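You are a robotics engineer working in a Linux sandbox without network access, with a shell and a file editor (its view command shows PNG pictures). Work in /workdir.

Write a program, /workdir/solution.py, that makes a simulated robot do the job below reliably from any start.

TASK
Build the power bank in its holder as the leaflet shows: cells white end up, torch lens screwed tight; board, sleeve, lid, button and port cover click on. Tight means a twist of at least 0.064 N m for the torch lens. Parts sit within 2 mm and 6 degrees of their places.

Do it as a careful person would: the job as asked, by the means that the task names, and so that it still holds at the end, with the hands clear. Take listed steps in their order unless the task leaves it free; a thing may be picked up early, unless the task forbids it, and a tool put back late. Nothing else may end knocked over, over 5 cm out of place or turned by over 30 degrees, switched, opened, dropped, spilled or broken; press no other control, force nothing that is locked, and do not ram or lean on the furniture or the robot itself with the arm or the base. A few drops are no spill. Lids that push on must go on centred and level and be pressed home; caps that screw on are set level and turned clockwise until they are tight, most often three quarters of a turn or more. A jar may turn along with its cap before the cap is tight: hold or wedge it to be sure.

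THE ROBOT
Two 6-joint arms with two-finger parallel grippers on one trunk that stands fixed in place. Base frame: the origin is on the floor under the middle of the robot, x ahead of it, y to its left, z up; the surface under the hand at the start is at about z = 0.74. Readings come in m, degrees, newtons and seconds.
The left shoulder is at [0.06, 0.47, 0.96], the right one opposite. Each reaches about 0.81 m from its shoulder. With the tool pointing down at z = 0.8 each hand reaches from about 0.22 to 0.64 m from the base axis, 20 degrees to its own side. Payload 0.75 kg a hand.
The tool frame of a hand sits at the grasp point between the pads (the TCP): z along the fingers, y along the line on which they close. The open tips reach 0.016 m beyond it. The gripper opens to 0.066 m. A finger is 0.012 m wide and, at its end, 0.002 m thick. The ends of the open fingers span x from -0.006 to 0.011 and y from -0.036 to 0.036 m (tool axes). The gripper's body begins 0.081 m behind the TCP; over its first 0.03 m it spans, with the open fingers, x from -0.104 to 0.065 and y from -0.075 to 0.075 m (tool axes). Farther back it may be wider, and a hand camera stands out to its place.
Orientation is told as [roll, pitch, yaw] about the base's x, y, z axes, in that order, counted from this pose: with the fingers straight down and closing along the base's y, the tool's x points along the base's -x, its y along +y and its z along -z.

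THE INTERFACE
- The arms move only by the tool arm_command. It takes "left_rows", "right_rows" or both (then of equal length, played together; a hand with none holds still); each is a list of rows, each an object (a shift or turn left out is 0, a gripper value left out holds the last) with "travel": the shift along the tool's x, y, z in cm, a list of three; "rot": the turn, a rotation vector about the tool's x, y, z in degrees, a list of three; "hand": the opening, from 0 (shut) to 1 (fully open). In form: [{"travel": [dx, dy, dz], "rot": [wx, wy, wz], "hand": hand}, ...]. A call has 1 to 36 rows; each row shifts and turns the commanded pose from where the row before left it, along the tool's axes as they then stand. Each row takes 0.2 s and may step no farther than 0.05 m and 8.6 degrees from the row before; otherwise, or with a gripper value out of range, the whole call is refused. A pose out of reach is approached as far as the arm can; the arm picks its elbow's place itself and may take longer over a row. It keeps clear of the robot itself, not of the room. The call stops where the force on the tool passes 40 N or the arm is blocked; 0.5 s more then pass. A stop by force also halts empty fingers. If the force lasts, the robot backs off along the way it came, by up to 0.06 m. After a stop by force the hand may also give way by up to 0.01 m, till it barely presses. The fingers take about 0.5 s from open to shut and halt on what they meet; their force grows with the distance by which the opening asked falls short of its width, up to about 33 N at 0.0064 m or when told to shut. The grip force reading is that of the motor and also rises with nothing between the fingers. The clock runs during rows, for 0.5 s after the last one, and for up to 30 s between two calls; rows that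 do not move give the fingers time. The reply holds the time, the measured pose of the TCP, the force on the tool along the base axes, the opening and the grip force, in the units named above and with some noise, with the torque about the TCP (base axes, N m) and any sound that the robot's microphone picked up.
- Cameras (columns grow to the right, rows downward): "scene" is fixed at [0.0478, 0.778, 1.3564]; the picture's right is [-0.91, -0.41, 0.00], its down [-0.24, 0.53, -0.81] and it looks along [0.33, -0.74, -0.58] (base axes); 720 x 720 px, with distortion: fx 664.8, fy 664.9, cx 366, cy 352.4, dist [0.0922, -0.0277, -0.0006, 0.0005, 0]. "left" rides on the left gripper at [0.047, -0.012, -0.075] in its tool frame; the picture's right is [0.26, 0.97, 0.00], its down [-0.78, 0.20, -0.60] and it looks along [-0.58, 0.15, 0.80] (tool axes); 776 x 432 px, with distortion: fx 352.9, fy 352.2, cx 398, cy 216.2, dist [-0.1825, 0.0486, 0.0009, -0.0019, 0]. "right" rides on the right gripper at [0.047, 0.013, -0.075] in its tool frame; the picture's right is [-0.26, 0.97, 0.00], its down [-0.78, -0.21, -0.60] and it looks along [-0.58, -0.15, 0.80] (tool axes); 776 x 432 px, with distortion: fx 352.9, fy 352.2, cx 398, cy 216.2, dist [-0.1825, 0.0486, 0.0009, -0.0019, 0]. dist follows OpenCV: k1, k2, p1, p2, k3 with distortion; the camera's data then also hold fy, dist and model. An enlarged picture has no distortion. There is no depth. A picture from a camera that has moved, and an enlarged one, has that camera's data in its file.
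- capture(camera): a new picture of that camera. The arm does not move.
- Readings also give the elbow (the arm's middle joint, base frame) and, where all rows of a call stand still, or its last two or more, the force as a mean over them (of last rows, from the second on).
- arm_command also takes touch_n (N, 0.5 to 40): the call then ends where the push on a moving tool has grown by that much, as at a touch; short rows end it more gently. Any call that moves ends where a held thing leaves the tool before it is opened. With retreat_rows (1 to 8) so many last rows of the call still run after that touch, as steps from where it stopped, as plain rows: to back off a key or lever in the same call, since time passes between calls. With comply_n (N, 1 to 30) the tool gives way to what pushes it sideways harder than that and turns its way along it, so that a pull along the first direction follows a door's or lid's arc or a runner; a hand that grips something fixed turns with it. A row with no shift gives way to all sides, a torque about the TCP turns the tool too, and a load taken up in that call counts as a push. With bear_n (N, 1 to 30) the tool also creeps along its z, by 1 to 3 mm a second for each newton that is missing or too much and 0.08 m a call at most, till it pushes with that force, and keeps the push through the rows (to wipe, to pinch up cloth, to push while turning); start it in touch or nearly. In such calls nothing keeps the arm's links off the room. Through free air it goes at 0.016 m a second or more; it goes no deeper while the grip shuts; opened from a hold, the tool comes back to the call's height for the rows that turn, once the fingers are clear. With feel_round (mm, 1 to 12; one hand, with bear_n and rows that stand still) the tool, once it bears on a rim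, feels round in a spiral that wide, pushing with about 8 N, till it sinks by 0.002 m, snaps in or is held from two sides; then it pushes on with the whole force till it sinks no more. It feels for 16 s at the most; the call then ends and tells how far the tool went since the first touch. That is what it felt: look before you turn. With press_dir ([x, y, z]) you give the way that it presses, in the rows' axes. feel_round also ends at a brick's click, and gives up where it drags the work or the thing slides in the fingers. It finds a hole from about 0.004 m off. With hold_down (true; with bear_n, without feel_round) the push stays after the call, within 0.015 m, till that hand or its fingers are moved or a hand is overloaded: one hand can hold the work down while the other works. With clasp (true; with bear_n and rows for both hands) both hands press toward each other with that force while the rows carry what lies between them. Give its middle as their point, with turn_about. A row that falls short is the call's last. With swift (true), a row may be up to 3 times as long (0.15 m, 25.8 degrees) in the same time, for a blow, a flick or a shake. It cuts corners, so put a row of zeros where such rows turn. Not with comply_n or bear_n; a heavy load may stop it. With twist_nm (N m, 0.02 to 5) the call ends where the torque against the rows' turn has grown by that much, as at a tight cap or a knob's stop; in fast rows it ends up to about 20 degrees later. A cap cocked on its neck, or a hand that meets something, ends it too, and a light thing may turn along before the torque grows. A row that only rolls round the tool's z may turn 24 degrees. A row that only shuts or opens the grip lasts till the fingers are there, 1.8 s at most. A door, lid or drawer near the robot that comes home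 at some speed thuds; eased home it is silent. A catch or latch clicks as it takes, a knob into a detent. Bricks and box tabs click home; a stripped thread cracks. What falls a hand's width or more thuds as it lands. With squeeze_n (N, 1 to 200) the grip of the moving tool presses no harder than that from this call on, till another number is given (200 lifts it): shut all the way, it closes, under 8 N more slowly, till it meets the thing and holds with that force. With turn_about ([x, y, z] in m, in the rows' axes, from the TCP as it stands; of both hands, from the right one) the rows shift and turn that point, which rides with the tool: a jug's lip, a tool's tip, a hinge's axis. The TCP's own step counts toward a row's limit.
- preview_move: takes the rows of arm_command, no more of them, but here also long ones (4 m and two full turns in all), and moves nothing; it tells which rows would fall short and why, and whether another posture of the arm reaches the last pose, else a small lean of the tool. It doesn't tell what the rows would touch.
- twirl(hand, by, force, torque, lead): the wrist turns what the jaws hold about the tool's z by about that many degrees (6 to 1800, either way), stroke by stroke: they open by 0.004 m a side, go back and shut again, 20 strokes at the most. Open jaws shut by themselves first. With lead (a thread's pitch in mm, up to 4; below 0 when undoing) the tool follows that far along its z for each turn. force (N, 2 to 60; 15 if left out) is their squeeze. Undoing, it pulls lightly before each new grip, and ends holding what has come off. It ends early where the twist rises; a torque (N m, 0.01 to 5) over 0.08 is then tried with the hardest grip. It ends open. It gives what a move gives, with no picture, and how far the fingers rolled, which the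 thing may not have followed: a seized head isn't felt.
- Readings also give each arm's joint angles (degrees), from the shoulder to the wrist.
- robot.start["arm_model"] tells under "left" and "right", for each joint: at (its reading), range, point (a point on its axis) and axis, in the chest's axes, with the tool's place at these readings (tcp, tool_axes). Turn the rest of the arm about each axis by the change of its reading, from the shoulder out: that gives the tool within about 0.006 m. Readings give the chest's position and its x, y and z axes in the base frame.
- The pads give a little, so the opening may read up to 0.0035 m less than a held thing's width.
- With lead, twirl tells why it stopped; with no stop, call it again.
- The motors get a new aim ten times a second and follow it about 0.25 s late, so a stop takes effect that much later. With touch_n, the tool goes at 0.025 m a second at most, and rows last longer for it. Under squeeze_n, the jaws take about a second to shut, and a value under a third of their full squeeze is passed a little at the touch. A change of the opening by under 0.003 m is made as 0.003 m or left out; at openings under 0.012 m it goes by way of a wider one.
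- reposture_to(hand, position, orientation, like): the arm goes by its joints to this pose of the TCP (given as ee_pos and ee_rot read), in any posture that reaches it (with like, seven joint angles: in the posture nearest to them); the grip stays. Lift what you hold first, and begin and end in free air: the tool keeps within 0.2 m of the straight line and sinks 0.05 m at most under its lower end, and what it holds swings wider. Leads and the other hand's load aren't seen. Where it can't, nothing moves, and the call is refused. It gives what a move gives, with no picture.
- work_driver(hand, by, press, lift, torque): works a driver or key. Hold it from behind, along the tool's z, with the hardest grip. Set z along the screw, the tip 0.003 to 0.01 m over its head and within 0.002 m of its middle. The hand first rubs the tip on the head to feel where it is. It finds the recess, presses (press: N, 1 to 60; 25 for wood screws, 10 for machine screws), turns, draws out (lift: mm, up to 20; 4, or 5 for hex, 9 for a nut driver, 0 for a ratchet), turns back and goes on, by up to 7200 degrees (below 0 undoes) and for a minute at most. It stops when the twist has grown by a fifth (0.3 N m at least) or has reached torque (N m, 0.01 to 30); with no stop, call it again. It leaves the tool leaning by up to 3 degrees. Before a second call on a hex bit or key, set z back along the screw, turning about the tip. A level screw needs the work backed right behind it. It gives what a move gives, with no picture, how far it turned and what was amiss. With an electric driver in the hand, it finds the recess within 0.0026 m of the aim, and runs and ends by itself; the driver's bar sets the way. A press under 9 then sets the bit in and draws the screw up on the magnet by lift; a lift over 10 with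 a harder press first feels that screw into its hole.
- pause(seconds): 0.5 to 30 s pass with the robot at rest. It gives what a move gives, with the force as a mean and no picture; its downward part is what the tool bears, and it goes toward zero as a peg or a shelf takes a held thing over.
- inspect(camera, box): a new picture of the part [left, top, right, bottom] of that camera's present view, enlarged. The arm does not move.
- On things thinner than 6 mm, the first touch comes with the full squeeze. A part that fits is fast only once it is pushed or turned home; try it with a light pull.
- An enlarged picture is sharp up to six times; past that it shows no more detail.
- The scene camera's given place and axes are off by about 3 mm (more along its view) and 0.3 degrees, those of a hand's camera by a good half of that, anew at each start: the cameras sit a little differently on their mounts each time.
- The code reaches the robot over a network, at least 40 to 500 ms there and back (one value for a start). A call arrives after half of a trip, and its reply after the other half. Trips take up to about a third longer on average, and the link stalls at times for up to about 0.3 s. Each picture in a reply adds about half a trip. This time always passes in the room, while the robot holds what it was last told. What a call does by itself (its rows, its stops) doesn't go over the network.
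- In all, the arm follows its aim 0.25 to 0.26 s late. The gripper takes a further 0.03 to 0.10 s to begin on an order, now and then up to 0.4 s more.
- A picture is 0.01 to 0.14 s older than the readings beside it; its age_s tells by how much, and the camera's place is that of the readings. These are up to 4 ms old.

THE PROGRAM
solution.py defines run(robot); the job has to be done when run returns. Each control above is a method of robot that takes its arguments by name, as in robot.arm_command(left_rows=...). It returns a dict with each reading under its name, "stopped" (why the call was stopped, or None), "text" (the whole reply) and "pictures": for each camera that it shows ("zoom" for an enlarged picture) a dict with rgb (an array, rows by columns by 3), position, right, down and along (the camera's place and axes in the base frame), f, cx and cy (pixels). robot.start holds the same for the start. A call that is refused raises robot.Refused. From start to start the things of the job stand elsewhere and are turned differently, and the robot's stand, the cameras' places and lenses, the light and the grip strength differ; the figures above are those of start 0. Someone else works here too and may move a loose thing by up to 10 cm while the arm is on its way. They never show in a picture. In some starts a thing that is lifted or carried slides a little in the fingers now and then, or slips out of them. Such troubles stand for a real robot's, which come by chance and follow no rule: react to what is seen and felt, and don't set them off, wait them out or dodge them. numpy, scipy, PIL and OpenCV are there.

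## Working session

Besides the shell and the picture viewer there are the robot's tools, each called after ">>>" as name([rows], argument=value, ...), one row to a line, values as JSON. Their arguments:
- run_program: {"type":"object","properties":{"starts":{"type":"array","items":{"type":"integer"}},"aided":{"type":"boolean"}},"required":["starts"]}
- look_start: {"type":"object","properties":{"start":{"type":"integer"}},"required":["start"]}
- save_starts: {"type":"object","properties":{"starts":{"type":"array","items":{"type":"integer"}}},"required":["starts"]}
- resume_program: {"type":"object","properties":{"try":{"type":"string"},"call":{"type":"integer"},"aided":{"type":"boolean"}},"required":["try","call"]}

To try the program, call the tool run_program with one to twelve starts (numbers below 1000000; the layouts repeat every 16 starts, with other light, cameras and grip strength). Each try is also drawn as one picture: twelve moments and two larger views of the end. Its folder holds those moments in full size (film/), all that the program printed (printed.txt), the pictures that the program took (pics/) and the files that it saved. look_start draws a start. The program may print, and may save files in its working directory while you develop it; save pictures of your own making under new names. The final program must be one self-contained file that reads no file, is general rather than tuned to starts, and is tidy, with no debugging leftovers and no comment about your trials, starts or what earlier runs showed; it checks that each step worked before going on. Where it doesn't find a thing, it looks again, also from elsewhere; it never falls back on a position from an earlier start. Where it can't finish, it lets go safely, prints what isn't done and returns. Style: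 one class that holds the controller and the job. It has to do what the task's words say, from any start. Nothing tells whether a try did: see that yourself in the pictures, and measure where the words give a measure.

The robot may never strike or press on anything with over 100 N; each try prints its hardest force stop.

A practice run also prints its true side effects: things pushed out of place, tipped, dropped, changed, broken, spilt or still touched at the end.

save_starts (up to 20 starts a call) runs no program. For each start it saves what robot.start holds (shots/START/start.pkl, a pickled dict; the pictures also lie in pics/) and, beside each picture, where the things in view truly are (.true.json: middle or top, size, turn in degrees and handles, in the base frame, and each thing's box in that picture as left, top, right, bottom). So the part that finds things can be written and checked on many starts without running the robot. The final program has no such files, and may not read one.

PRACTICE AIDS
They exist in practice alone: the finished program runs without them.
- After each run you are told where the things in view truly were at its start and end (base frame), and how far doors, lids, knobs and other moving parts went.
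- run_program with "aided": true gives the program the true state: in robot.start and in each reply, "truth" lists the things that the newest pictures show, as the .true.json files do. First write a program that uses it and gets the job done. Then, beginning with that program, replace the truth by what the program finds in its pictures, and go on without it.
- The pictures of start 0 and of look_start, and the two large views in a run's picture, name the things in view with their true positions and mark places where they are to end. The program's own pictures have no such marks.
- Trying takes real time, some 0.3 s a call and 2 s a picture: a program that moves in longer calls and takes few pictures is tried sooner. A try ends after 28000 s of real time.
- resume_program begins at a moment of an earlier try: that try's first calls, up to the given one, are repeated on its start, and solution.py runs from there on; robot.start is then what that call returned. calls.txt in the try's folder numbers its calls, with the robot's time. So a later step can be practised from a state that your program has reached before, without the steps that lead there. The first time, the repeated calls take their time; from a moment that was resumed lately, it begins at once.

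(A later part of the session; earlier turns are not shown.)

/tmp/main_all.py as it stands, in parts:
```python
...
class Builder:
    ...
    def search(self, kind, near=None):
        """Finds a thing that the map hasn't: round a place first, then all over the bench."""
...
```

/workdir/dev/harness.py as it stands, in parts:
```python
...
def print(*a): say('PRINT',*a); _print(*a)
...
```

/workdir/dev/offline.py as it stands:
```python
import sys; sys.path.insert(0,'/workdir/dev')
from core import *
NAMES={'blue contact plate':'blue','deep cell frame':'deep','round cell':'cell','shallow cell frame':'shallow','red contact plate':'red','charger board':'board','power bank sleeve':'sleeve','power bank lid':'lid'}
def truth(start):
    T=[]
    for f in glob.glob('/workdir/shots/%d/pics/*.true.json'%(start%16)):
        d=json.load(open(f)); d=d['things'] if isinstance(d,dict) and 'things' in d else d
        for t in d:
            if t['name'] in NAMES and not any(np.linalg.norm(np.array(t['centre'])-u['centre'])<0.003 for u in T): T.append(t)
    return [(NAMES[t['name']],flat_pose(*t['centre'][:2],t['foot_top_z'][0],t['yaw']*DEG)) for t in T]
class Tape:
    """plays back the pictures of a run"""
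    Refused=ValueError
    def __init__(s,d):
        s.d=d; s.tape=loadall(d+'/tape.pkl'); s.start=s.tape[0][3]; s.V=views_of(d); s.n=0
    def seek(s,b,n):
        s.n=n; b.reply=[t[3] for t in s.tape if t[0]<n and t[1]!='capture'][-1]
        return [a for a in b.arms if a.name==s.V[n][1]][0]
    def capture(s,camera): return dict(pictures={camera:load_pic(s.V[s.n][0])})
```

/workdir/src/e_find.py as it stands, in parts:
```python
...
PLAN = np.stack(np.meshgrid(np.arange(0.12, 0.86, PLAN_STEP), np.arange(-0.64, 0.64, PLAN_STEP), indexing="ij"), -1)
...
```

```bash
cd /workdir; cat dev/harness.py dev/late.py; cat dev/dry.py; cat dev/lg.sh; ls runs | tail -40
```

```text
import pickle,time,os,json,traceback
np.set_printoptions(suppress=True,precision=2,linewidth=200)
U6=np.r_[[1000]*3,[1/DEG]*3]
LOG=[None]
def say(*a):
    if LOG[0] is None: LOG[0]=open('log.txt','w')
    LOG[0].write(' '.join(map(str,a))+'\n'); LOG[0].flush()
_print=print
def print(*a): say('PRINT',*a); _print(*a)
def fmt(v): return '['+' '.join('%.1f'%x for x in v)+']'
def fp(T): return fmt(np.r_[T[:3,3]*1000,rotation_vector(T[:3,:3]@rot_z(-yaw_of(T)))[:2]/DEG,yaw_of(T)/DEG])
CAP=[1e9]
class Proxy:
    def __init__(s,robot,n=0): s.r=robot; s.start=robot.start; s.n=n; s.Refused=robot.Refused; s.tape=open('tape.pkl','wb'); s.keep('start',{},robot.start)
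    def keep(s,name,kw,r):
        r=dict(r); r['pictures']={k:{a:b for a,b in p.items() if a!='rgb'} for k,p in r.get('pictures',{}).items()}
        pickle.dump((s.n,name,kw,r),s.tape); s.tape.flush()
    def __getattr__(s,name):
        def call(**kw):
            r=getattr(s.r,name)(**kw); s.n+=1; s.keep(name,kw,r)
            if r.get('t',0)>CAP[0]: raise TimeoutError('cap')
            extra=[l for l in r.get('text','').split('\n') if l and not l.startswith(('left_','right_','chest','t:','left joints','right joints','stops so far'))]
            if extra and name not in('capture','inspect'): say('   !',s.n,extra)
            return r
        return call
def cpu(): return time.process_time()
class Traced(Builder):
    VERBOSE=False
    def t(s): return '%d %.0fs'%(s.robot.n,s.reply['t'])
    def look(s,arm,*a,**k):
        v=super().look(arm,*a,**k)
        if s.things: say(s.t(),'look',arm.name[0],' '.join('%s%s:%d/%.2f/%.0f'%(t.kind,'' if t.seen.good else '?',t.seen.count,t.seen.share,t.seen.surprise) for t in s.things if t.seen and (t is arm.held or t is s.cur or t.seen.count>25 and (not t.seen.good or t.seen.surprise>15))),'hand'+fmt(difference(inverse(arm.held.in_hand),arm.held.in_hand0)*U6) if arm.held else '')
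        s.snap(arm,v); return v
    cur=None
    def snap(s,arm,v):
        with open('views.pkl','ab') as f: pickle.dump((s.robot.n,arm.name,v.pose,s.reply[arm.name+'_width'],nudged(arm.mount,arm.error[MOUNT]),[(t.kind,t.pose,t.seen and t.seen.good,t is arm.held) for t in s.things]),f)
    def attach(s,arm,part,*a):
        super().attach(arm,part,*a); part.in_hand0=inverse(part.in_hand); say(s.t(),'attach',part.kind,'width %.1f'%(s.reply[arm.name+'_width']*1000),s.reply[arm.name+'_gripper_force'])
    def steer(s,arm,goal,slack,point=TIP_MIDDLE,*a,**k):
        s.watch=(goal,point); s.misses=[]; n=s.robot.n; r=super().steer(arm,goal,slack,point,*a,**k); s.watch=None; say(s.t(),'steer',' '.join(s.misses)); return r
    def correct(s,arm,miss,point):
        if s.watch: s.misses.append(fmt(miss*U6))
        super().correct(arm,miss,point)
    watch=None; carry=None
    def send(s,arm,*a,**k):
        r=super().send(arm,*a,**k); s.trace(arm); return r
    def trace(s,arm):
        if s.watch is None and s.carry is not None and arm is s.carry.arm:
            if arm.held:
                D=inverse(s.goal(s.carry.task))@arm.held.pose
                if D[2,3]<s.carry.task.top+0.002 and np.hypot(*D[:2,3])<0.01: say('    f',s.robot.n,fp(D),'F',fmt(s.reply[arm.name+'_ft_force']),*(['M',s.reply[arm.name+'_torque'],'w',s.reply[arm.name+'_width'],s.reply[arm.name+'_gripper_force']] if arm.held.kind=='lens' else []))
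    def plan(s,part,task):
        c0=cpu(); s.cur=part; c=s.carry=super().plan(part,task)
        say(s.t(),'PLAN',part.kind,fp(part.pose),c.arm.name,'direct' if c.task is task else 'relay '+fp(c.task.offset),'cost %.1f lean %.0f at'%(c.cost,c.grip.lean/DEG),fmt(c.grip.middle*1000),'cpu %.1f'%(cpu()-c0)); return c
    def release(s,carry):
        part=carry.arm.held; super().release(carry); say(s.t(),'REL',part.kind,fp(inverse(s.goal(carry.task))@part.pose),'sd',fmt(np.sqrt(np.diag(part.seen.spread))*U6))
    def finish(s,part,carry):
        super().finish(part,carry)
        if carry.task.force: say(s.t(),'FIN',part.kind,s.snapped,fp(inverse(s.goal(carry.task))@part.pose))
    def survey(s,*a,**k):
        super().survey(*a,**k); say(s.t(),'SURVEY',' '.join('%s%s'%(t.kind,(t.pose[:2,3]*1000).round().astype(int)) for t in s.things),'MISSING',[k for k in SIGNS if s.missing(k)])
    def install(s,kind,*a):
        s.checkpoint(kind); super().install(kind,*a)
    def checkpoint(s,name):
        d={k:v for k,v in s.__dict__.items() if k not in('robot','reply')}
        pickle.dump((s.robot.n,d,{k:v for k,v in s.reply.items() if k!='pictures'}),open('ck_%s.pkl'%name,'wb'))
    @classmethod
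    def resume(cls,robot,path):
        n,d,reply=pickle.load(open(path,'rb')); s=cls.__new__(cls); s.__dict__.update(d); s.robot=Proxy(robot,n); s.reply=reply
        for t in s.things: t.shape=SHAPES[t.kind]
        return s
    def report(s):
        for a in s.arms: say(a.name,'err',fmt(a.error[JOINTS]/DEG),fmt(a.error[BASE]*U6),fmt(a.error[DRIFT]*U6),fmt(a.error[MOUNT]*U6))
def run(robot):
    s=Traced(Proxy(robot))
    try: s.build()
    except Exception: say(traceback.format_exc()); _print('FAILED at',s.t())
    s.checkpoint('end'); s.report()
STEPS=[s for s in STEPS if s[0] in('sleeve','lid','lens','cover','button')]
CAP[0]=760
# dry run of solution.py against an ideal robot whose looks always succeed, to catch slips of the pen
import sys,os,pickle,numpy as np
sys.path.insert(0,'/workdir/dev'); import p1
W=p1.world(int(sys.argv[1]) if len(sys.argv)>1 else 0)
os.makedirs('/tmp/dry',exist_ok=True); os.chdir('/tmp/dry')
exec(compile(open('/workdir/solution.py').read(),'/workdir/solution.py','exec'))
from scipy.spatial.transform import Rotation as Ro
class Dry:
    Refused=ValueError
    def __init__(s):
        s.start=W.robot.start; s.T={h:read_pose(s.start,h) for h in HANDS}; s.M={h:inverse(s.T[h])@camera_pose(s.start['pictures'][h]) for h in HANDS}; s.r=dict(s.start); s.r['stopped']=None; s.r['text']=''
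    def arm_command(s,**kw):
        if 'twist_nm' in kw and s.c>=4: kw={k:v[:1] if k.endswith('rows') else v for k,v in kw.items()}
        for h in HANDS:
            for row in kw.get(h+'_rows',[]):
                assert np.linalg.norm(row['travel'])<5 and np.linalg.norm(row['rot'])<8.6
                s.T[h]=s.T[h]@pose(rotation(np.array(row['rot'])*DEG),np.array(row['travel'])/100); s.r['t']+=0.2
                if 'hand' in row: s.r[h+'_width']=max(row['hand']*0.066,G[0]-0.0012)
            s.r[h+'_ee_pos']=s.T[h][:3,3].copy(); s.r[h+'_ee_rot']=Ro.from_matrix(s.T[h][:3,:3]@DOWN).as_euler('xyz',degrees=True)
        s.r['t']+=0.5; s.r['text']=''; s.r['stopped']='twist' if 'twist_nm' in kw and s.count()>4 else None; return dict(s.r)
    c=0
    def count(s): s.c+=1; return s.c
    def twirl(s,**kw): return dict(s.r)
    reposture_to=twirl
    def capture(s,camera):
        C=s.T[camera]@s.M[camera]; p=dict(s.start['pictures'][camera]); p.update(position=C[:3,3],right=C[:3,0],down=C[:3,1],along=C[:3,2])
        return dict(pictures={camera:p})
G=[0]
looseness=lambda s,q:(np.zeros(6),np.full(6,1e-6))
_pick=Builder.pick
def pick(s,c): G[0]=c.grip.width; _pick(s,c)
Builder.pick=pick
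def survey(s,*a):
    if not s.things:
        s.view_from(s.arms[0],(0.3,0.3,1.09),(0.4,0.3,0.74))
        for t in W.things: s.add_thing(t.kind,t.pose,np.eye(6)*1e-6)
        while s.missing('cell'): s.add_thing('cell',flat_pose(0.3,0.3+0.03*s.missing('cell'),TABLE),np.eye(6)*1e-6)
        s.fixtures=W.fixtures; s.bare=W.bare
Builder.survey=survey
Builder.match=lambda s,v,t,w=0: Record(good=True,count=50,whole=50,share=1,surprise=0,spread=np.eye(6)*1e-8)
def push(s,arm,f,p,_p=Builder.push):
    T=s.tool(arm); r=_p(s,arm,f,p); s.slide(arm,T); return r
Builder.push=push
run(Dry()); print(open('log.txt').read()[-1500:])
#!/bin/bash
# lg.sh RUN FROM_PATTERN [lines]
sed -n "/$2/,\$p" runs/$1/log.txt | grep -v "look [lr]  *$" | cut -c1-${4:-190} | head -${3:-70}
019_start21
019_start23
019_start24
019_start26
019_start27
019_start29
020_start16
020_start18
020_start19
020_start24
020_start29
020_start30
021_start16
021_start18
021_start19
021_start24
021_start29
021_start30
022_start18
022_start19
023_start18
024_start18
025_start18
025_start19
026_start16
026_start18
026_start29
026_start30
027_start32
027_start33
027_start34
027_start35
027_start36
027_start37
027_start38
027_start39
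027_start40
027_start41
027_start42
027_start45
```

```bash
cd /workdir; cat dev/k14.py; python3 dev/k14.py 2>&1 | tail -40; cat dev/core.py dev/show.py dev/p1.py
```

```text
import sys; sys.path.insert(0,'/workdir/dev')
from core import *
for d in sys.argv[1:]:
    tape=loadall(d+'/tape.pkl'); last=None; grip=None
    for n,name,kw,r in tape:
        if name=='arm_command':
            h='left' if 'left_rows' in kw else 'right'
            if kw[h+'_rows'][0].get('hand')==0: grip=(n,r['t'],r[h+'_ee_pos'])
            if 'left the tool' in r['text']: print(d,n,'t',r['t'],'rows',len(kw[h+'_rows']),r['stopped'][:30],'from',last[h+'_ee_pos'],'to',r[h+'_ee_pos'],'w',r[h+'_width'],'grip',grip,[l for l in r['text'].split('\n') if 'heard' in l])
        if name!='capture': last=r
import glob,os,sys,json,pickle
for _f in ['src/a_geom.py','src/b_shapes.py','dev/shapes2.py','src/c_vision.py','src/d_parts.py']+sorted(glob.glob('/workdir/src/e_*.py')):
    _p=os.path.join('/workdir',_f); exec(compile(open(_p).read(),_p,'exec'))
open('/tmp/main_all.py','w').write(open('/workdir/src/f_main.py').read()+open('/workdir/src/g_job.py').read())
exec(compile(open('/tmp/main_all.py').read(),'/tmp/main_all.py','exec'))
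sys.path.insert(0,'/workdir/dev')
from mont import mont
np.set_printoptions(suppress=True,precision=2,linewidth=200)
U6=np.r_[[1000]*3,[1/DEG]*3]
def fmt(v): return '['+' '.join('%.1f'%x for x in v)+']'
def fp(T): return fmt(np.r_[T[:3,3]*1000,rotation_vector(T[:3,:3]@rot_z(-yaw_of(T)))[:2]/DEG,yaw_of(T)/DEG])
def loadall(path):
    out=[]
    with open(path,'rb') as f:
        while True:
            try: out.append(pickle.load(f))
            except EOFError: return out
def rundir(r):
    c=sorted(glob.glob('/workdir/runs/%03d_*'%int(r))) if str(r).isdigit() else [r]
    return c[0]
def load_pic(png):
    p=json.load(open(png[:-4]+'.json')); p['rgb']=cv2.imread(png)[:,:,::-1].copy(); return p
def views_of(r):
    """call number -> (view, things)"""
    d=rundir(r); tape=loadall(d+'/tape.pkl'); shots=[t for t in tape if t[1] in('capture','inspect')]
    pngs=[p for p in sorted(glob.glob(d+'/pics/*.png'),key=lambda p:int(os.path.basename(p).split('_')[0])) if not os.path.basename(p).startswith('000')]
    pngs=pngs[len(pngs)-len(shots):] if len(pngs)>=len(shots) else pngs
    file={t[0]:p for t,p in zip(shots,pngs)}
    out={}
    for n,name,P,w,mount,things in loadall(d+'/views.pkl'):
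        if n in file: out[n]=(file[n],name,P,w,mount,things)
    return out
def open_view(rec):
    f,name,P,w,mount,things=rec
    v=make_view(load_pic(f),finger_screens(w,mount)); v.pose=P; v.name=name; v.width=w; v.mount=mount
    return v,[Record(kind=k,pose=T,shape=SHAPES[k],good=g,held=h) for k,T,g,h in things]
def overlay(v,things,scale=2,crop=None,label=''):
    im=np.clip(v.rgb,0,255).astype(np.uint8)[:,:,::-1]
    x0,y0,x1,y1=crop or (0,0,*v.size)
    im=cv2.resize(im[y0:y1,x0:x1],None,fx=scale,fy=scale,interpolation=cv2.INTER_CUBIC)
    for t in things:
        e=outline(v,t,[s for o in things if o is not t for s in placed_solids(o)])
        if e is None: continue
        col=(0,255,255) if getattr(t,'good',True) else (255,0,255)
        for p in ((e.pixels-(x0,y0)+0.5)*scale-0.5): cv2.circle(im,(int(round(p[0])),int(round(p[1]))),0 if scale<1.5 else 1,col,-1)
    cv2.putText(im,label,(4,16),0,0.55,(0,255,0),1)
    return im
def save(im,path='/workdir/dev/v/a.png'):
    if os.path.exists(path): os.remove(path)
    cv2.imwrite(path,im)
import sys; sys.path.insert(0,'/workdir/dev')
from core import *
import argparse
ap=argparse.ArgumentParser(); ap.add_argument('run'); ap.add_argument('n',nargs='*',type=int); ap.add_argument('-s',type=float,default=1); ap.add_argument('-c',type=int,nargs=4); ap.add_argument('-k',type=int,default=2); ap.add_argument('-p',action='store_true'); ap.add_argument('-o',default='a')
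a=ap.parse_args(); V=views_of(a.run)
if not a.n: print(list(V)); sys.exit()
ims=[]
for n in a.n:
    n=min(V,key=lambda m:abs(m-n)); v,th=open_view(V[n]); ims.append(overlay(v,[] if a.p else th,a.s,a.c,'%d %s'%(n,v.name)))
save(mont(ims,min(a.k,len(ims))),'/workdir/dev/v/%s.png'%a.o)
import sys,time; sys.path.insert(0,'/workdir/dev')
from offline import *
def world(s):
    b=Builder(Record(start=pickle.load(open('/workdir/shots/%d/start.pkl'%s,'rb'))))
    T=truth(s); d={k:P for k,P in T}; H=d['red'][:2,3]+(0.04,0.165)
    h=b.add_thing('holder',flat_pose(*H,TABLE,-np.pi/2),np.eye(6)); b.fixtures=fixtures_round(h.pose)
    for k,P in T: b.add_thing(k,P,np.eye(6))
    for k,p in(('lid',(0.45,-0.42)),('lens',(0.3,0.4)),('cover',(0.3,0.45)),('button',(0.25,0.4))): b.add_thing(k,flat_pose(*p,TABLE,0.5),np.eye(6))
    rel=PLAN-H; b.bare=(rel[...,0]>-0.21)&(rel[...,0]<0.11)&~((rel[...,0]<0.1)&(np.abs(rel[...,1]+0.165)<0.08))
    return b
if __name__=='__main__':
  for s in map(int,sys.argv[1:]):
    b=world(s); out=[]; c0=time.process_time()
    for kind,base,at in STEPS:
        if not any(not t.built for t in b.all_of(kind)): continue
        task=Record(base=b.all_of(base)[0],offset=pose(None,np.array(at)*MM),**vars(RECIPES[kind])); part=b.loose_part(kind); txt=kind[:3]
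        for hop in range(9):
            try: c=b.plan(part,task)
            except RuntimeError: txt+=' NONE'; c=Record(task=task,part=part)
            else: txt+=' %s%.0f/%.0f'%(c.arm.name[0].upper(),c.grip.lean/DEG,c.cost)+('*' if not c.grip.precise else '')+(c.part.kind[:3] if c.part is not part else '')
            c.part.pose=b.goal(c.task)
            if c.task is task: break
        part.built=True
        if kind!='cell' or 'NONE' in txt or hop: out.append(txt)
    print(s,'|'.join(out),'cpu %.0f'%(time.process_time()-c0),flush=True)
```

View /workdir/start0/pics/000_scene.png

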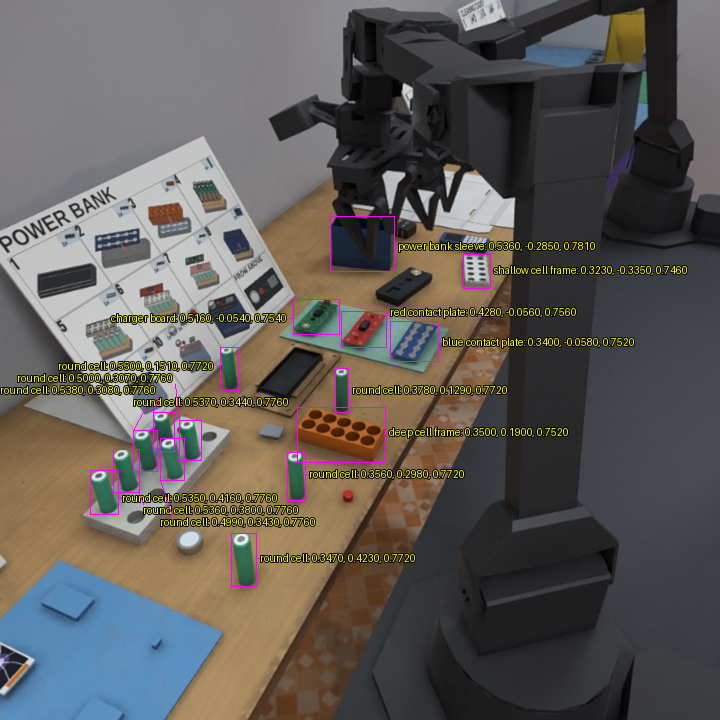

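```bash
cd /workdir; python3 dev/k14.py $(ls -d runs/0{19,2}*) 2>&1 | cut -c1-260; for d in runs/02[0-7]*; do echo $d $(grep -c attach $d/log.txt) $(grep -c "left the tool" $d/log.txt) $(tail -n 5 $d/log.txt | grep -o "^[0-9]* [0-9]*s" | tail -1); done | column -c 200
```

```text
runs/021_start18 383 t 524.8 rows 4 stopped in row 4 (right hand): from [0.3321, -0.2142, 0.7535] to [0.3323, -0.2131, 0.7907] w 0.0 grip (382, 523.4, [0.3321, -0.2142, 0.7535]) []
runs/021_start18 462 t 663.8 rows 8 stopped in row 6 (right hand): from [0.268, 0.0477, 0.843] to [0.2699, 0.0486, 0.7863] w 0.0 grip (457, 654.8, [0.491, -0.1372, 0.7635]) []
runs/021_start29 241 t 394.2 rows 4 stopped in row 4 (left hand):  from [0.4559, 0.3506, 0.8149] to [0.4569, 0.3501, 0.8509] w 0.0 grip (240, 392.6, [0.4559, 0.3506, 0.8149]) []
runs/026_start18 135 t 207.0 rows 4 stopped in row 4 (left hand):  from [0.5024, 0.2071, 0.8098] to [0.502, 0.2071, 0.8455] w 0.0 grip (134, 205.7, [0.5024, 0.2071, 0.8098]) []
runs/026_start29 73 t 140.0 rows 6 stopped in row 5 (left hand):  from [0.43, 0.1459, 0.7756] to [0.4295, 0.1455, 0.7789] w 0.0 grip (63, 125.2, [0.2764, -0.008, 0.7632]) []
runs/027_start32 260 t 514.4 rows 25 stopped in row 4 (left hand):  from [0.4812, 0.1373, 0.8718] to [0.4829, 0.1355, 0.876] w 0.0105 grip (259, 512.8, [0.4812, 0.1373, 0.8718]) []
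runs/027_start36 284 t 565.4 rows 25 stopped in row 11 (left hand): from [0.5235, 0.0401, 0.8658] to [0.5297, 0.0468, 0.8792] w 0.0 grip (283, 561.0, [0.5235, 0.0401, 0.8658]) []
runs/027_start40 338 t 742.5 rows 25 stopped in row 23 (right hand) from [0.4771, -0.0107, 0.8633] to [0.4807, -0.0116, 0.8682] w 0.0 grip (337, 736.4, [0.4771, -0.0107, 0.8633]) []
runs/027_start41 58 t 113.8 rows 4 stopped in row 4 (right hand): from [0.6085, -0.2705, 0.8211] to [0.6071, -0.2718, 0.855] w 0.0 grip (57, 112.0, [0.6085, -0.2705, 0.8211]) []bash: column: command not found
grep: runs/020_start16/log.txt: No such file or directory
grep: runs/020_start16/log.txt: No such file or directory
tail: cannot open 'runs/020_start16/log.txt' for reading: No such file or directory
```

```bash
cd /workdir; grep -h "hand\[" runs/02[5-7]_start{18,29,40,41}/log.txt | awk '{print}' | grep -o "^[0-9]* [0-9]*s look [lr].*" | sed 's/ look / /' | awk '{k=$NF; print}' | cut -c1-150 | awk 'NR%1==0' | head -120
```

```text
64 107s l blue:236/1.00/7 hand[0.6 -0.0 -1.0 4.0 0.1 0.5]
66 111s l blue:236/0.96/0 hand[0.5 -0.0 -0.9 4.0 0.0 0.5]
68 113s l blue:236/0.98/0 hand[0.4 0.0 -1.0 4.0 0.0 0.5]
70 115s l blue:237/0.96/0 holder?:73/0.47/4 hand[0.3 0.0 -1.1 3.9 0.1 0.4]
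90 141s l deep:266/0.92/1 hand[0.0 0.9 0.0 0.2 -0.0 0.0]
92 145s l deep:266/0.90/0 hand[-0.0 0.9 0.0 0.2 0.0 0.0]
94 147s l deep:266/0.90/0 hand[-0.0 0.9 0.0 0.1 0.0 0.0]
96 148s l deep:266/0.91/0 hand[-0.0 0.9 -0.0 0.1 0.0 0.0]
112 172s l cell:66/0.98/0 hand[-0.4 -0.9 0.1 0.2 -0.1 -0.0]
114 177s l cell:65/0.98/0 hand[-0.5 -0.9 0.2 0.2 -0.3 -0.0]
116 178s l cell:64/1.00/0 hand[-0.4 -0.8 0.2 0.1 -0.3 -0.0]
118 180s l cell:64/0.98/0 hand[-0.4 -0.7 0.2 0.0 -0.4 -0.0]
65 127s l blue:200/1.00/4 hand[0.0 -0.0 -0.6 2.8 0.1 -0.1]
67 131s l blue:200/0.99/0 hand[-0.0 -0.0 -0.6 2.9 0.1 -0.2]
69 134s l blue:200/0.95/0 hand[-0.1 0.1 -0.6 2.9 0.0 -0.1]
71 136s l blue:200/0.87/0 hand[-0.1 0.1 -0.6 2.9 0.1 -0.2]
61 121s r sleeve:365/1.00/4 board?:51/0.53/1 hand[0.7 1.4 0.0 0.3 0.1 0.4]
63 127s r sleeve:369/0.88/0 hand[0.6 1.4 0.0 0.3 0.0 0.3]
65 129s r sleeve:369/0.88/0 hand[0.6 1.3 0.1 0.3 0.1 0.3]
73 141s r sleeve:369/0.87/0 hand[0.5 1.2 0.1 0.3 0.1 0.3]
77 147s r sleeve:369/0.89/0 hand[0.3 1.1 -0.0 0.3 0.0 0.3]
85 162s r sleeve:369/0.91/2 hand[0.0 1.1 -0.3 0.3 -1.1 0.3]
93 176s r sleeve:369/0.91/0 hand[-0.0 1.0 -0.2 0.3 -1.3 0.3]
101 188s r sleeve:385/0.65/10 hand[1.5 0.0 -3.1 1.2 0.1 0.9]
109 203s r sleeve:369/0.65/8 hand[3.1 0.7 -5.1 2.6 -0.1 -0.3]
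117 215s r sleeve:336/0.65/5 hand[3.8 -2.0 -3.9 3.0 -0.7 -0.1]
125 230s r sleeve:333/0.65/0 hand[3.5 -1.8 -4.3 2.8 -1.1 -0.1]
133 245s r sleeve:326/0.69/6 hand[4.6 -1.4 -5.0 2.3 0.4 0.7]
141 260s r sleeve:349/0.74/5 hand[3.0 -0.7 -6.3 2.1 0.6 0.5]
161 294s r lid:159/1.00/0 hand[-0.3 -0.7 -0.2 0.1 -0.2 -0.2]
163 302s r lid:159/0.91/0 hand[-0.3 -0.7 -0.2 0.2 -0.2 -0.2]
165 304s r lid:159/0.94/0 hand[-0.3 -0.7 -0.2 0.2 -0.2 -0.1]
190 365s l lens?:55/0.49/1 hand[0.0 0.0 0.0 0.0 0.0 0.0]
192 368s l lens?:55/0.51/0 hand[0.0 0.0 0.0 0.0 0.0 0.0]
227 454s l lens?:56/0.52/0 hand[0.0 0.0 0.0 0.0 0.0 0.0]
229 456s l lens?:56/0.48/0 hand[0.0 0.0 0.0 0.0 0.0 0.0]
249 506s r lens:56/0.75/2 hand[1.6 0.6 0.4 1.5 -0.9 -0.1]
251 512s r lens:56/0.62/0 hand[1.3 0.4 0.7 1.5 -1.1 -0.1]
253 514s r lens:56/0.64/0 hand[1.2 0.2 0.8 1.5 -1.2 -0.1]
261 529s r lens:56/0.66/0 hand[1.1 0.1 0.8 1.5 -1.1 -0.1]
269 544s r lens:56/0.62/0 hand[0.6 -0.3 0.9 2.1 -1.9 -0.1]
85 177s r sleeve:319/0.98/1 hand[0.8 0.2 0.5 0.2 0.1 0.4]
88 192s r sleeve:323/0.82/7 hand[0.4 0.2 1.4 0.2 -1.3 0.5]
90 194s r sleeve:298/0.99/1 hand[0.2 0.3 1.1 0.2 -2.1 0.4]
98 207s r sleeve:306/0.76/11 hand[-0.4 0.3 3.4 0.2 -3.3 0.3]
106 220s r sleeve:303/0.91/10 hand[-0.9 0.2 2.0 0.1 -5.8 0.4]
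114 233s r sleeve:382/1.00/1 hand[-1.0 0.3 1.5 0.1 -6.5 0.3]
122 246s r sleeve:381/0.99/0 hand[-1.0 0.3 1.5 0.1 -6.6 0.2]
130 258s r sleeve:381/1.00/0 hand[-1.0 0.3 1.5 0.1 -6.6 0.2]
```

```bash
cd /workdir; python3 - <<'E'
import glob,re,numpy as np,collections
D=collections.defaultdict(list)
for f in sorted(glob.glob('runs/02[1-7]*/log.txt')):
    last=None
    for l in open(f):
        if ' PLAN ' in l: last='direct' in l
        m=re.search(r'REL (\w+) \[(.*?)\] sd \[(.*?)\]',l)
        if m and last: D[m[1]].append((f[5:16],list(map(float,m[2].split())),list(map(float,m[3].split()))))
np.set_printoptions(precision=1,suppress=True,linewidth=200)
for k,v in D.items():
    a=np.array([x[1] for x in v]); print(k,len(v),'med',np.median(a,0),'min',a.min(0),'max',a.max(0),'sd',np.median([x[2] for x in v],0))
E
dev/lg.sh 027_start32 "PLAN lens" 75 170 | tail -60
```

```text
blue 9 med [ 0.3 -0.5 -0.6 -0.1 -0.1  0. ] min [-0.3 -2.1 -2.1 -0.8 -4.6 -0.6] max [3.4 0.9 3.7 0.2 4.8 1.5] sd [0.  0.1 0.2 0.2 0.4 0.1]
deep 9 med [ 0.7  0.5 -0.1 -0.1  0.3 -0.1] min [-1.3 -0.4 -1.7 -0.2 -0.1 -1.2] max [1.3 2.3 3.2 0.  4.9 0.3] sd [0.1 0.1 0.1 0.1 0.3 0. ]
cell 48 med [-0.6 -0.4  0.4 -0.2  0.2  0. ] min [-1.7 -1.7 -1.1 -2.3 -0.4 -0.7] max [ 0.5 16.9  1.9  0.2  1.4  0.7] sd [0.5 0.6 1.  0.6 0.5 1.5]
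shallow 3 med [-0.2  0.6 -0.5  0.  -0.2 -0.1] min [-0.6 -0.6 -0.9 -0.  -0.2 -0.1] max [-0.2  0.7 -0.2  0.1 -0.1  0.3] sd [0.1 0.  0.2 0.2 0.5 0. ]
red 3 med [ 0.  -0.4  0.4  0.2  0.4 -0.1] min [-0.1 -0.5 -0.1 -0.7  0.  -0.1] max [0.1 0.5 0.4 0.3 0.4 0. ] sd [0.  0.1 0.2 0.3 0.4 0.1]
board 3 med [ 0.3  0.1  0.2 -0.1 -0.1 -0.7] min [-0.1 -0.5 -0.8 -0.2 -0.2 -1.5] max [ 0.9  0.2  1.   0.4 -0.1  0.5] sd [0.  0.1 0.2 0.2 0.4 0.1]
sleeve 10 med [ 0.3  0.1  1.4 -0.1  0.2  0.2] min [-5.8 -2.7  0.3 -1.4 -3.  -0.1] max [3.5 1.8 5.3 4.8 3.  1.9] sd [0.2 0.2 0.2 0.2 0.1 0.1]
lid 9 med [-0.1  0.1  0.1 -0.1  0.  -0.3] min [-2.5 -1.8 -1.9 -4.1 -1.4 -3.1] max [3.3 0.7 5.1 0.1 3.4 2.8] sd [0.1 0.  0.2 0.2 0.3 0. ]
200 375s look l lens:72/0.96/11 
203 381s steer [0.9 1.2 -0.5 0.1 -0.1 0.1] [-0.3 1.0 -1.6 0.3 0.3 0.0] [-0.2 -0.2 -0.4 0.1 0.0 0.1]
204 383s attach lens width 26.1 8.8
    f 205 [0.0 0.1 4.7 0.2 -0.2 -119.5] F [2.1 -1.8 -1.4] M [0.02, 0.12, 0.03] w 0.0261 9.3
    f 206 [-0.3 0.3 5.0 0.3 -0.1 -119.8] F [2.4 -1.3 -0.7] M [-0.01, 0.04, 0.03] w 0.0363 0.1
209 397s look l lens:72/0.90/1 
210 400s steer [0.1 -0.8 1.4 -0.3 -0.3 -0.1]
211 401s attach lens width 26.1 7.0
    f 212 [-0.2 -0.0 1.1 -0.1 0.1 -119.4] F [3.4 -3.9 -0.3] M [0.03, 0.07, 0.01] w 0.0261 7.0
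    f 213 [0.3 0.5 1.4 0.2 -0.2 -119.9] F [3.6 -3.4 -0.9] M [0.02, 0.07, 0.03] w 0.0363 0.1
216 415s look l lens:72/0.92/1 
217 418s steer [0.0 0.3 -0.7 0.2 0.2 -0.1]
218 419s attach lens width 26.1 6.2
    f 219 [-0.5 0.6 2.1 0.1 0.1 -119.4] F [2.6 -2.5 0.1] M [0.06, 0.06, 0.02] w 0.0261 6.9
    f 220 [-0.2 0.3 2.4 0.0 -0.0 -119.9] F [1.7 -1.6 -0.9] M [0.01, -0.05, 0.0] w 0.0363 0.1
223 434s look l lens:72/0.93/0 
224 436s steer [0.3 0.1 -0.6 0.2 0.2 -0.0]
225 438s attach lens width 26.1 5.8
    f 226 [-0.5 0.1 1.3 0.2 -0.0 -119.5] F [2.4 -2.5 0.0] M [0.09, 0.15, 0.03] w 0.0261 6.4
    f 227 [-0.1 -0.1 1.5 0.2 -0.1 -119.8] F [0.9 -0.9 -0.3] M [-0.03, -0.07, 0.01] w 0.0363 0.0
230 452s look l lens:72/0.94/0 
231 454s steer [0.3 0.0 0.2 0.0 0.2 0.1]
232 456s attach lens width 26.5 5.1
    f 233 [-0.7 -0.0 1.0 -0.0 0.2 -99.5] F [3.2 -2.5 -0.7] M [0.05, 0.11, 0.04] w 0.0265 5.1
    f 234 [-0.4 -0.4 1.3 -0.1 0.1 -99.9] F [0.2 -0.5 -1.7] M [-0.07, -0.08, -0.03] w 0.0363 0.1
237 469s look l lens:72/0.97/0 
238 471s steer [0.8 -0.6 1.3 -0.4 -0.3 -0.2]
239 473s attach lens width 26.9 8.1
    f 240 [-0.0 -0.2 -1.0 -0.1 0.2 -119.5] F [3.9 -4.2 -2.0] M [0.02, 0.03, 0.03] w 0.0265 6.8
    f 241 [0.6 0.6 -0.3 0.1 0.0 -119.9] F [4.4 -2.8 -1.5] M [0.07, 0.07, 0.05] w 0.0363 0.0
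244 487s look l lens:72/0.96/0 
246 491s steer [-1.6 0.3 -1.9 0.1 0.3 -0.2] [-0.4 -0.9 0.5 -0.1 0.0 -0.2]
247 493s attach lens width 26.1 6.3
   ! 248 ['stopped in row 5 (left hand): the torque grew by the amount asked; the commanded pose is now the measured one']
    f 248 [0.1 0.7 0.8 0.1 -0.0 -18.3] F [0.7 0.8 1.5] M [0.05, 0.05, -0.05] w 0.0261 6.2
    f 249 [-0.6 -0.3 -0.2 -0.1 0.1 -17.4] F [-2.2 0.7 0.2] M [-0.08, -0.07, 0.0] w 0.0363 0.1
252 500s look l lens:72/0.93/0 
258 511s steer [-3.7 2.9 -10.8 1.1 1.0 -0.7] [-3.8 2.7 -9.2 0.9 0.8 -0.6] [-1.3 0.2 -5.8 0.3 0.3 -0.5] [-1.7 -0.2 -6.4 0.3 0.4 -0.5] [-1.9 -0.6 -5.9 0.1 0.3 -0.5] [-1.0 -
259 513s attach lens width 26.5 6.5
   ! 260 ['stopped in row 4 (left hand): the held thing left the tool; the commanded pose is now the measured one']
PRINT Trying again: the lens left the fingers.
263 520s look l sleeve?:152/0.35/32 
265 522s look l sleeve?:149/0.39/31 
285 542s look l lid:224/0.85/17 
289 546s look l sleeve?:142/0.53/0 
298 559s look r sleeve:39/1.00/16 
306 566s look r sleeve?:102/0.46/3 
312 571s SURVEY deep[348 190] blue[338 -59] red[426 -57] holder[476  99] shallow[ 319 -336] rack[517 343] sleeve[476  99] lid[476  99] board[514 -55] cell[354 297] cell[3
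317 582s look l sleeve?:106/0.50/1 
319 584s look l sleeve?:58/0.47/0 lid?:63/0.49/0 
321 586s look l sleeve?:132/0.52/1 
323 588s look l sleeve?:92/0.11/0 
352 623s look r sleeve?:184/0.53/0 
358 629s SURVEY deep[348 190] blue[338 -59] red[426 -57] holder[476  99] shallow[ 320 -336] rack[517 343] sleeve[476  99] lid[476 100] board[514 -55] cell[354 298] cell[3
Traceback (most recent call last):
  File "solution.py", line 1639, in install
    self.screw(carry) if kind == "lens" else self.fasten(carry)
    ~~~~~~~~~~^^^^^^^
  File "solution.py", line 1693, in screw
    stopped = bool(path) and self.follow(arm, path, twist_nm=TWIST, squeeze_n=SCREW_SQUEEZE)
```

```bash
cd /workdir; python3 dev/show.py runs/026_start18 138 140 142 -p -k 2 -s 0.9 -o a; python3 dev/show.py runs/021_start29 244 246 248 -p -k 3 -s 0.6 -o b; python3 - <<'E'
import cv2,numpy as np
a=cv2.imread('/workdir/dev/v/a.png'); b=cv2.imread('/workdir/dev/v/b.png'); w=max(a.shape[1],b.shape[1])
p=lambda x:np.pad(x,((0,0),(0,w-x.shape[1]),(0,0)))
cv2.imwrite('/workdir/dev/v/c.png',np.vstack([p(a),p(b)]))
E
```

```text
(no output)
```

View /workdir/dev/v/c.png

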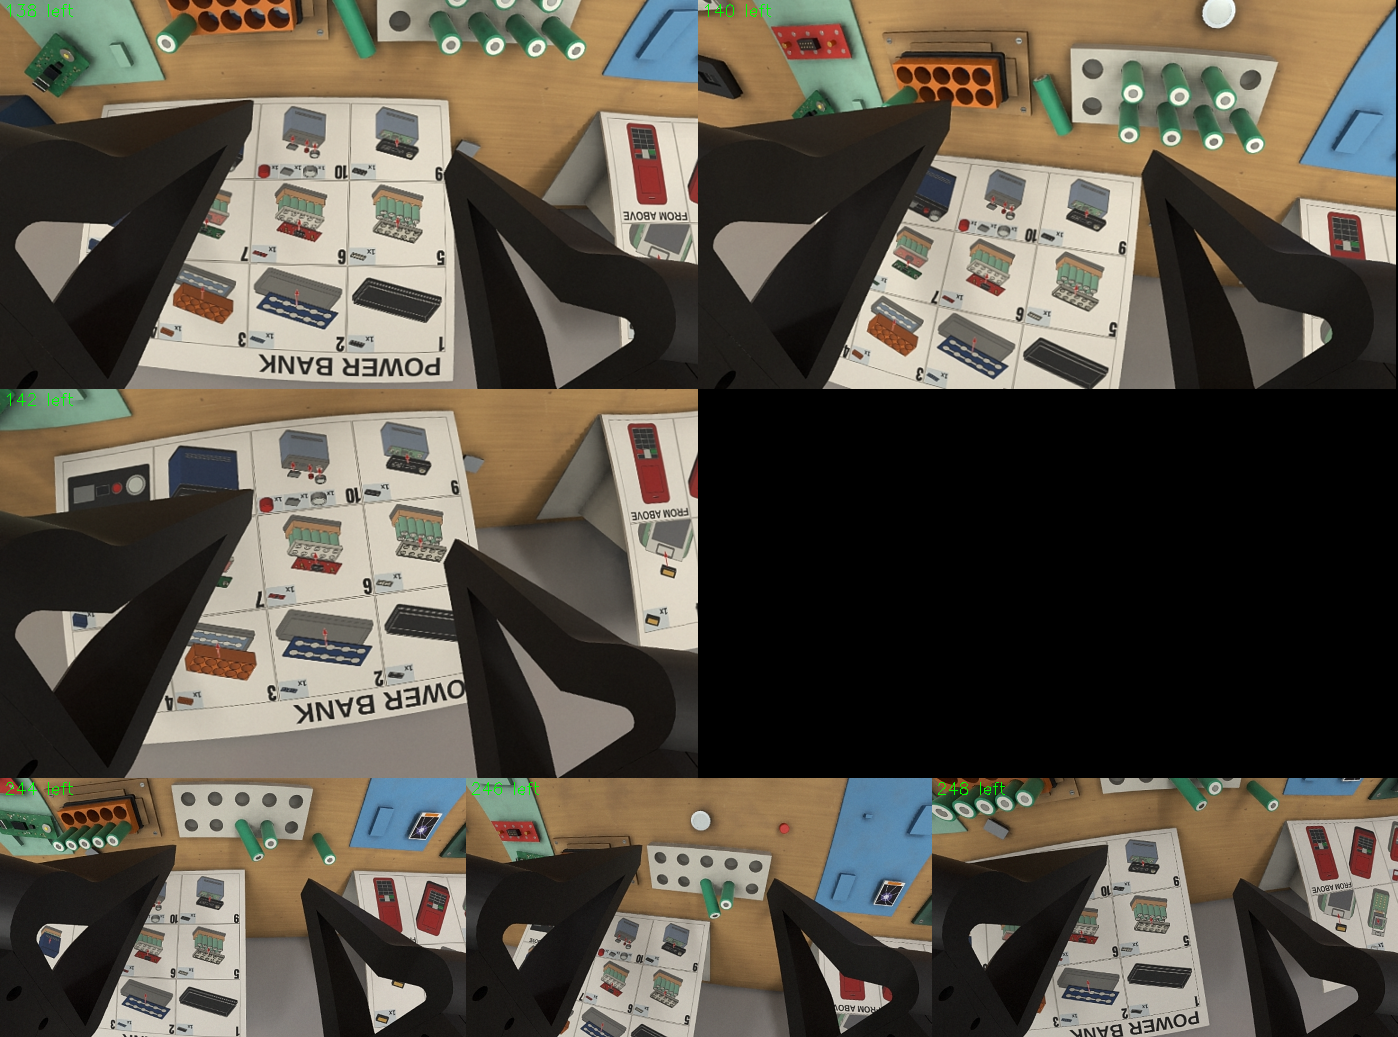

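```bash
cd /workdir; grep -h -E "REL (blue|deep)" runs/02[0-7]*/log.txt -H | cut -c6-150; grep -H "REL cell" runs/02[1-7]*/log.txt | awk '{gsub(/[\[\]]/," "); if ($6>4||$6<-4) print}' | cut -c1-150; dev/lg.sh 026_start16 "PLAN blue" 32 200
```

```text
021_start16/log.txt:68 130s REL blue [-0.3 -0.5 3.7 0.1 4.8 -0.0] sd [0.0 0.1 0.2 0.1 0.3 0.1]
021_start16/log.txt:99 178s REL deep [1.1 2.3 3.2 -0.1 4.9 -1.1] sd [0.1 0.1 0.2 0.1 0.2 0.1]
021_start18/log.txt:69 110s REL blue [0.7 0.9 -0.7 -0.1 0.0 0.0] sd [0.0 0.1 0.2 0.2 0.5 0.1]
021_start18/log.txt:103 152s REL deep [0.0 -0.1 0.0 -0.1 0.3 0.1] sd [0.1 0.1 0.1 0.1 0.3 0.0]
021_start19/log.txt:70 122s REL blue [3.4 0.6 1.7 0.2 -4.6 -0.6] sd [0.1 0.2 0.3 0.2 0.4 0.1]
021_start19/log.txt:105 176s REL deep [1.3 1.7 -1.7 -0.2 0.3 -0.3] sd [0.1 0.1 0.2 0.1 0.2 0.1]
021_start24/log.txt:75 121s REL blue [-0.0 -0.4 -0.6 0.1 0.2 -0.2] sd [0.0 0.1 0.3 0.2 0.4 0.1]
021_start24/log.txt:106 162s REL deep [0.9 1.3 -0.2 -0.0 -0.1 -0.1] sd [0.1 0.1 0.1 0.1 0.2 0.0]
021_start29/log.txt:78 141s REL blue [-0.3 0.0 -0.5 -0.2 -0.1 -0.2] sd [0.0 0.1 0.2 0.2 0.4 0.1]
021_start29/log.txt:108 193s REL deep [0.7 -0.2 -0.0 0.0 0.3 0.2] sd [0.1 0.1 0.1 0.1 0.2 0.0]
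021_start30/log.txt:73 130s REL blue [0.6 -0.5 -0.1 -0.8 0.4 -0.0] sd [0.1 0.1 0.3 0.2 0.4 0.1]
021_start30/log.txt:105 180s REL deep [0.6 0.9 -0.6 -0.1 0.6 -1.2] sd [0.1 0.1 0.2 0.1 0.3 0.0]
026_start16/log.txt:89 172s REL blue [0.3 -0.9 -1.4 -0.0 -0.4 0.2] sd [0.0 0.1 0.2 0.2 0.4 0.1]
026_start16/log.txt:127 241s REL deep [-0.2 -0.2 -0.1 -0.1 0.3 0.2] sd [0.1 0.1 0.2 0.1 0.3 0.0]
026_start18/log.txt:76 124s REL blue [-0.1 -1.7 -2.1 -0.4 -0.5 1.5] sd [0.0 0.2 0.4 0.2 0.4 0.1]
026_start18/log.txt:103 158s REL deep [-1.3 0.5 -0.0 -0.1 0.2 -0.2] sd [0.1 0.1 0.1 0.1 0.3 0.0]
026_start30/log.txt:81 149s REL blue [0.3 -2.1 -1.3 -0.1 -0.5 0.4] sd [0.0 0.1 0.2 0.2 0.4 0.1]
026_start30/log.txt:112 204s REL deep [1.0 -0.4 -0.4 -0.1 0.2 0.3] sd [0.1 0.1 0.1 0.1 0.3 0.0]
runs/026_start30/log.txt:283 541s REL cell  -1.7 16.9 1.7 -2.3 1.2 0.2  sd  1.6 0.7 1.3 0.6 1.2 7.1 
48 62s PLAN blue [338.3 -58.7 750.9 0.1 0.1 91.4] left direct cost 1.7 lean -8 at [-15.0 0.0 0.1] cpu 0.3
51 107s look l blue?:0/0.00/0 
53 109s look l blue?:0/0.00/0 
55 114s look l blue:221/1.00/3 
57 116s look l blue:245/1.00/1 board?:46/0.50/0 
59 118s look l blue:259/1.00/1 
63 127s steer [1.1 -0.3 2.3 -0.3 -0.1 -0.0] [0.9 -0.2 2.2 -0.3 -0.1 -0.0] [-0.4 2.1 -2.1 0.3 0.3 -0.1] [0.2 -0.2 1.0 -0.1 0.0 0.1]
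64 128s attach blue width 41.7 33.4
66 130s look l blue:237/0.97/1 board?:37/0.49/0 hand[1.1 1.0 0.1 -1.1 -0.2 0.1]
68 135s look l blue:238/0.89/0 hand[1.2 1.0 0.2 -1.1 -0.3 0.1]
70 137s look l blue:237/0.98/0 hand[1.0 1.0 -0.1 -1.2 -0.1 0.0]
72 140s look l blue:237/0.92/0 hand[0.9 1.0 -0.2 -1.2 -0.0 0.0]
86 169s steer [-1.9 0.5 -2.0 0.3 0.3 0.2] [0.3 -1.8 1.3 -0.2 -0.4 -0.0] [-0.9 -1.0 0.6 -0.0 0.0 0.0] [1.3 -0.3 0.4 -0.1 -0.2 -0.1] [1.0 -0.4 1.3 -0.0 0.0 -0.2] [-0.1 0.6 0.7 -0.2 -0.1 0.3] [-1.5 2.2 -
    f 87 [-0.7 0.6 12.5 0.0 0.0 -179.7] F [0.9 -1.0 1.3]
89 172s look l blue:238/0.92/2 
89 172s REL blue [0.3 -0.9 -1.4 -0.0 -0.4 0.2] sd [0.0 0.1 0.2 0.2 0.4 0.1]
89 172s PLAN deep [348.9 189.9 740.1 -0.1 0.1 2.5] left direct cost 0.8 lean 0 at [0.0 0.0 18.7] cpu 0.3
93 179s look l lid?:137/0.50/0 
95 186s look l deep:283/1.00/12 
97 189s look l deep:292/1.00/2 
99 191s look l deep:293/1.00/1 
102 198s steer [-2.6 1.7 -2.5 0.3 0.2 0.0] [-1.8 0.1 -2.1 0.1 0.3 -0.2] [-0.5 -0.3 0.9 -0.0 -0.1 -0.2]
103 200s attach deep width 42.8 33.4
105 201s look l deep:265/0.97/0 hand[0.3 -0.5 0.2 0.1 0.0 0.0]
107 209s look l deep:266/0.89/0 hand[0.3 -0.5 0.3 -0.0 0.1 0.0]
109 211s look l deep:266/0.97/0 hand[0.3 -0.5 0.2 -0.0 0.1 0.0]
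111 213s look l deep:266/0.99/0 hand[0.4 -0.5 0.2 -0.1 0.1 0.0]
113 218s steer [2.4 1.8 2.4 -0.3 -0.3 0.2] [0.0 0.0 1.9 0.0 0.1 0.1]
    f 114 [-0.5 -1.7 6.2 -0.1 -0.0 -0.2] F [-2.7 1.0 3.4]
    f 115 [-0.4 -0.6 6.4 0.1 -0.2 0.0] F [0.6 -1.1 4.0]
    f 116 [-2.0 0.3 6.8 -0.1 -0.0 -0.1] F [-1.7 1.9 5.5]
    f 117 [-0.5 2.2 6.9 -0.0 -0.0 0.4] F [-2.7 2.5 5.0]
```

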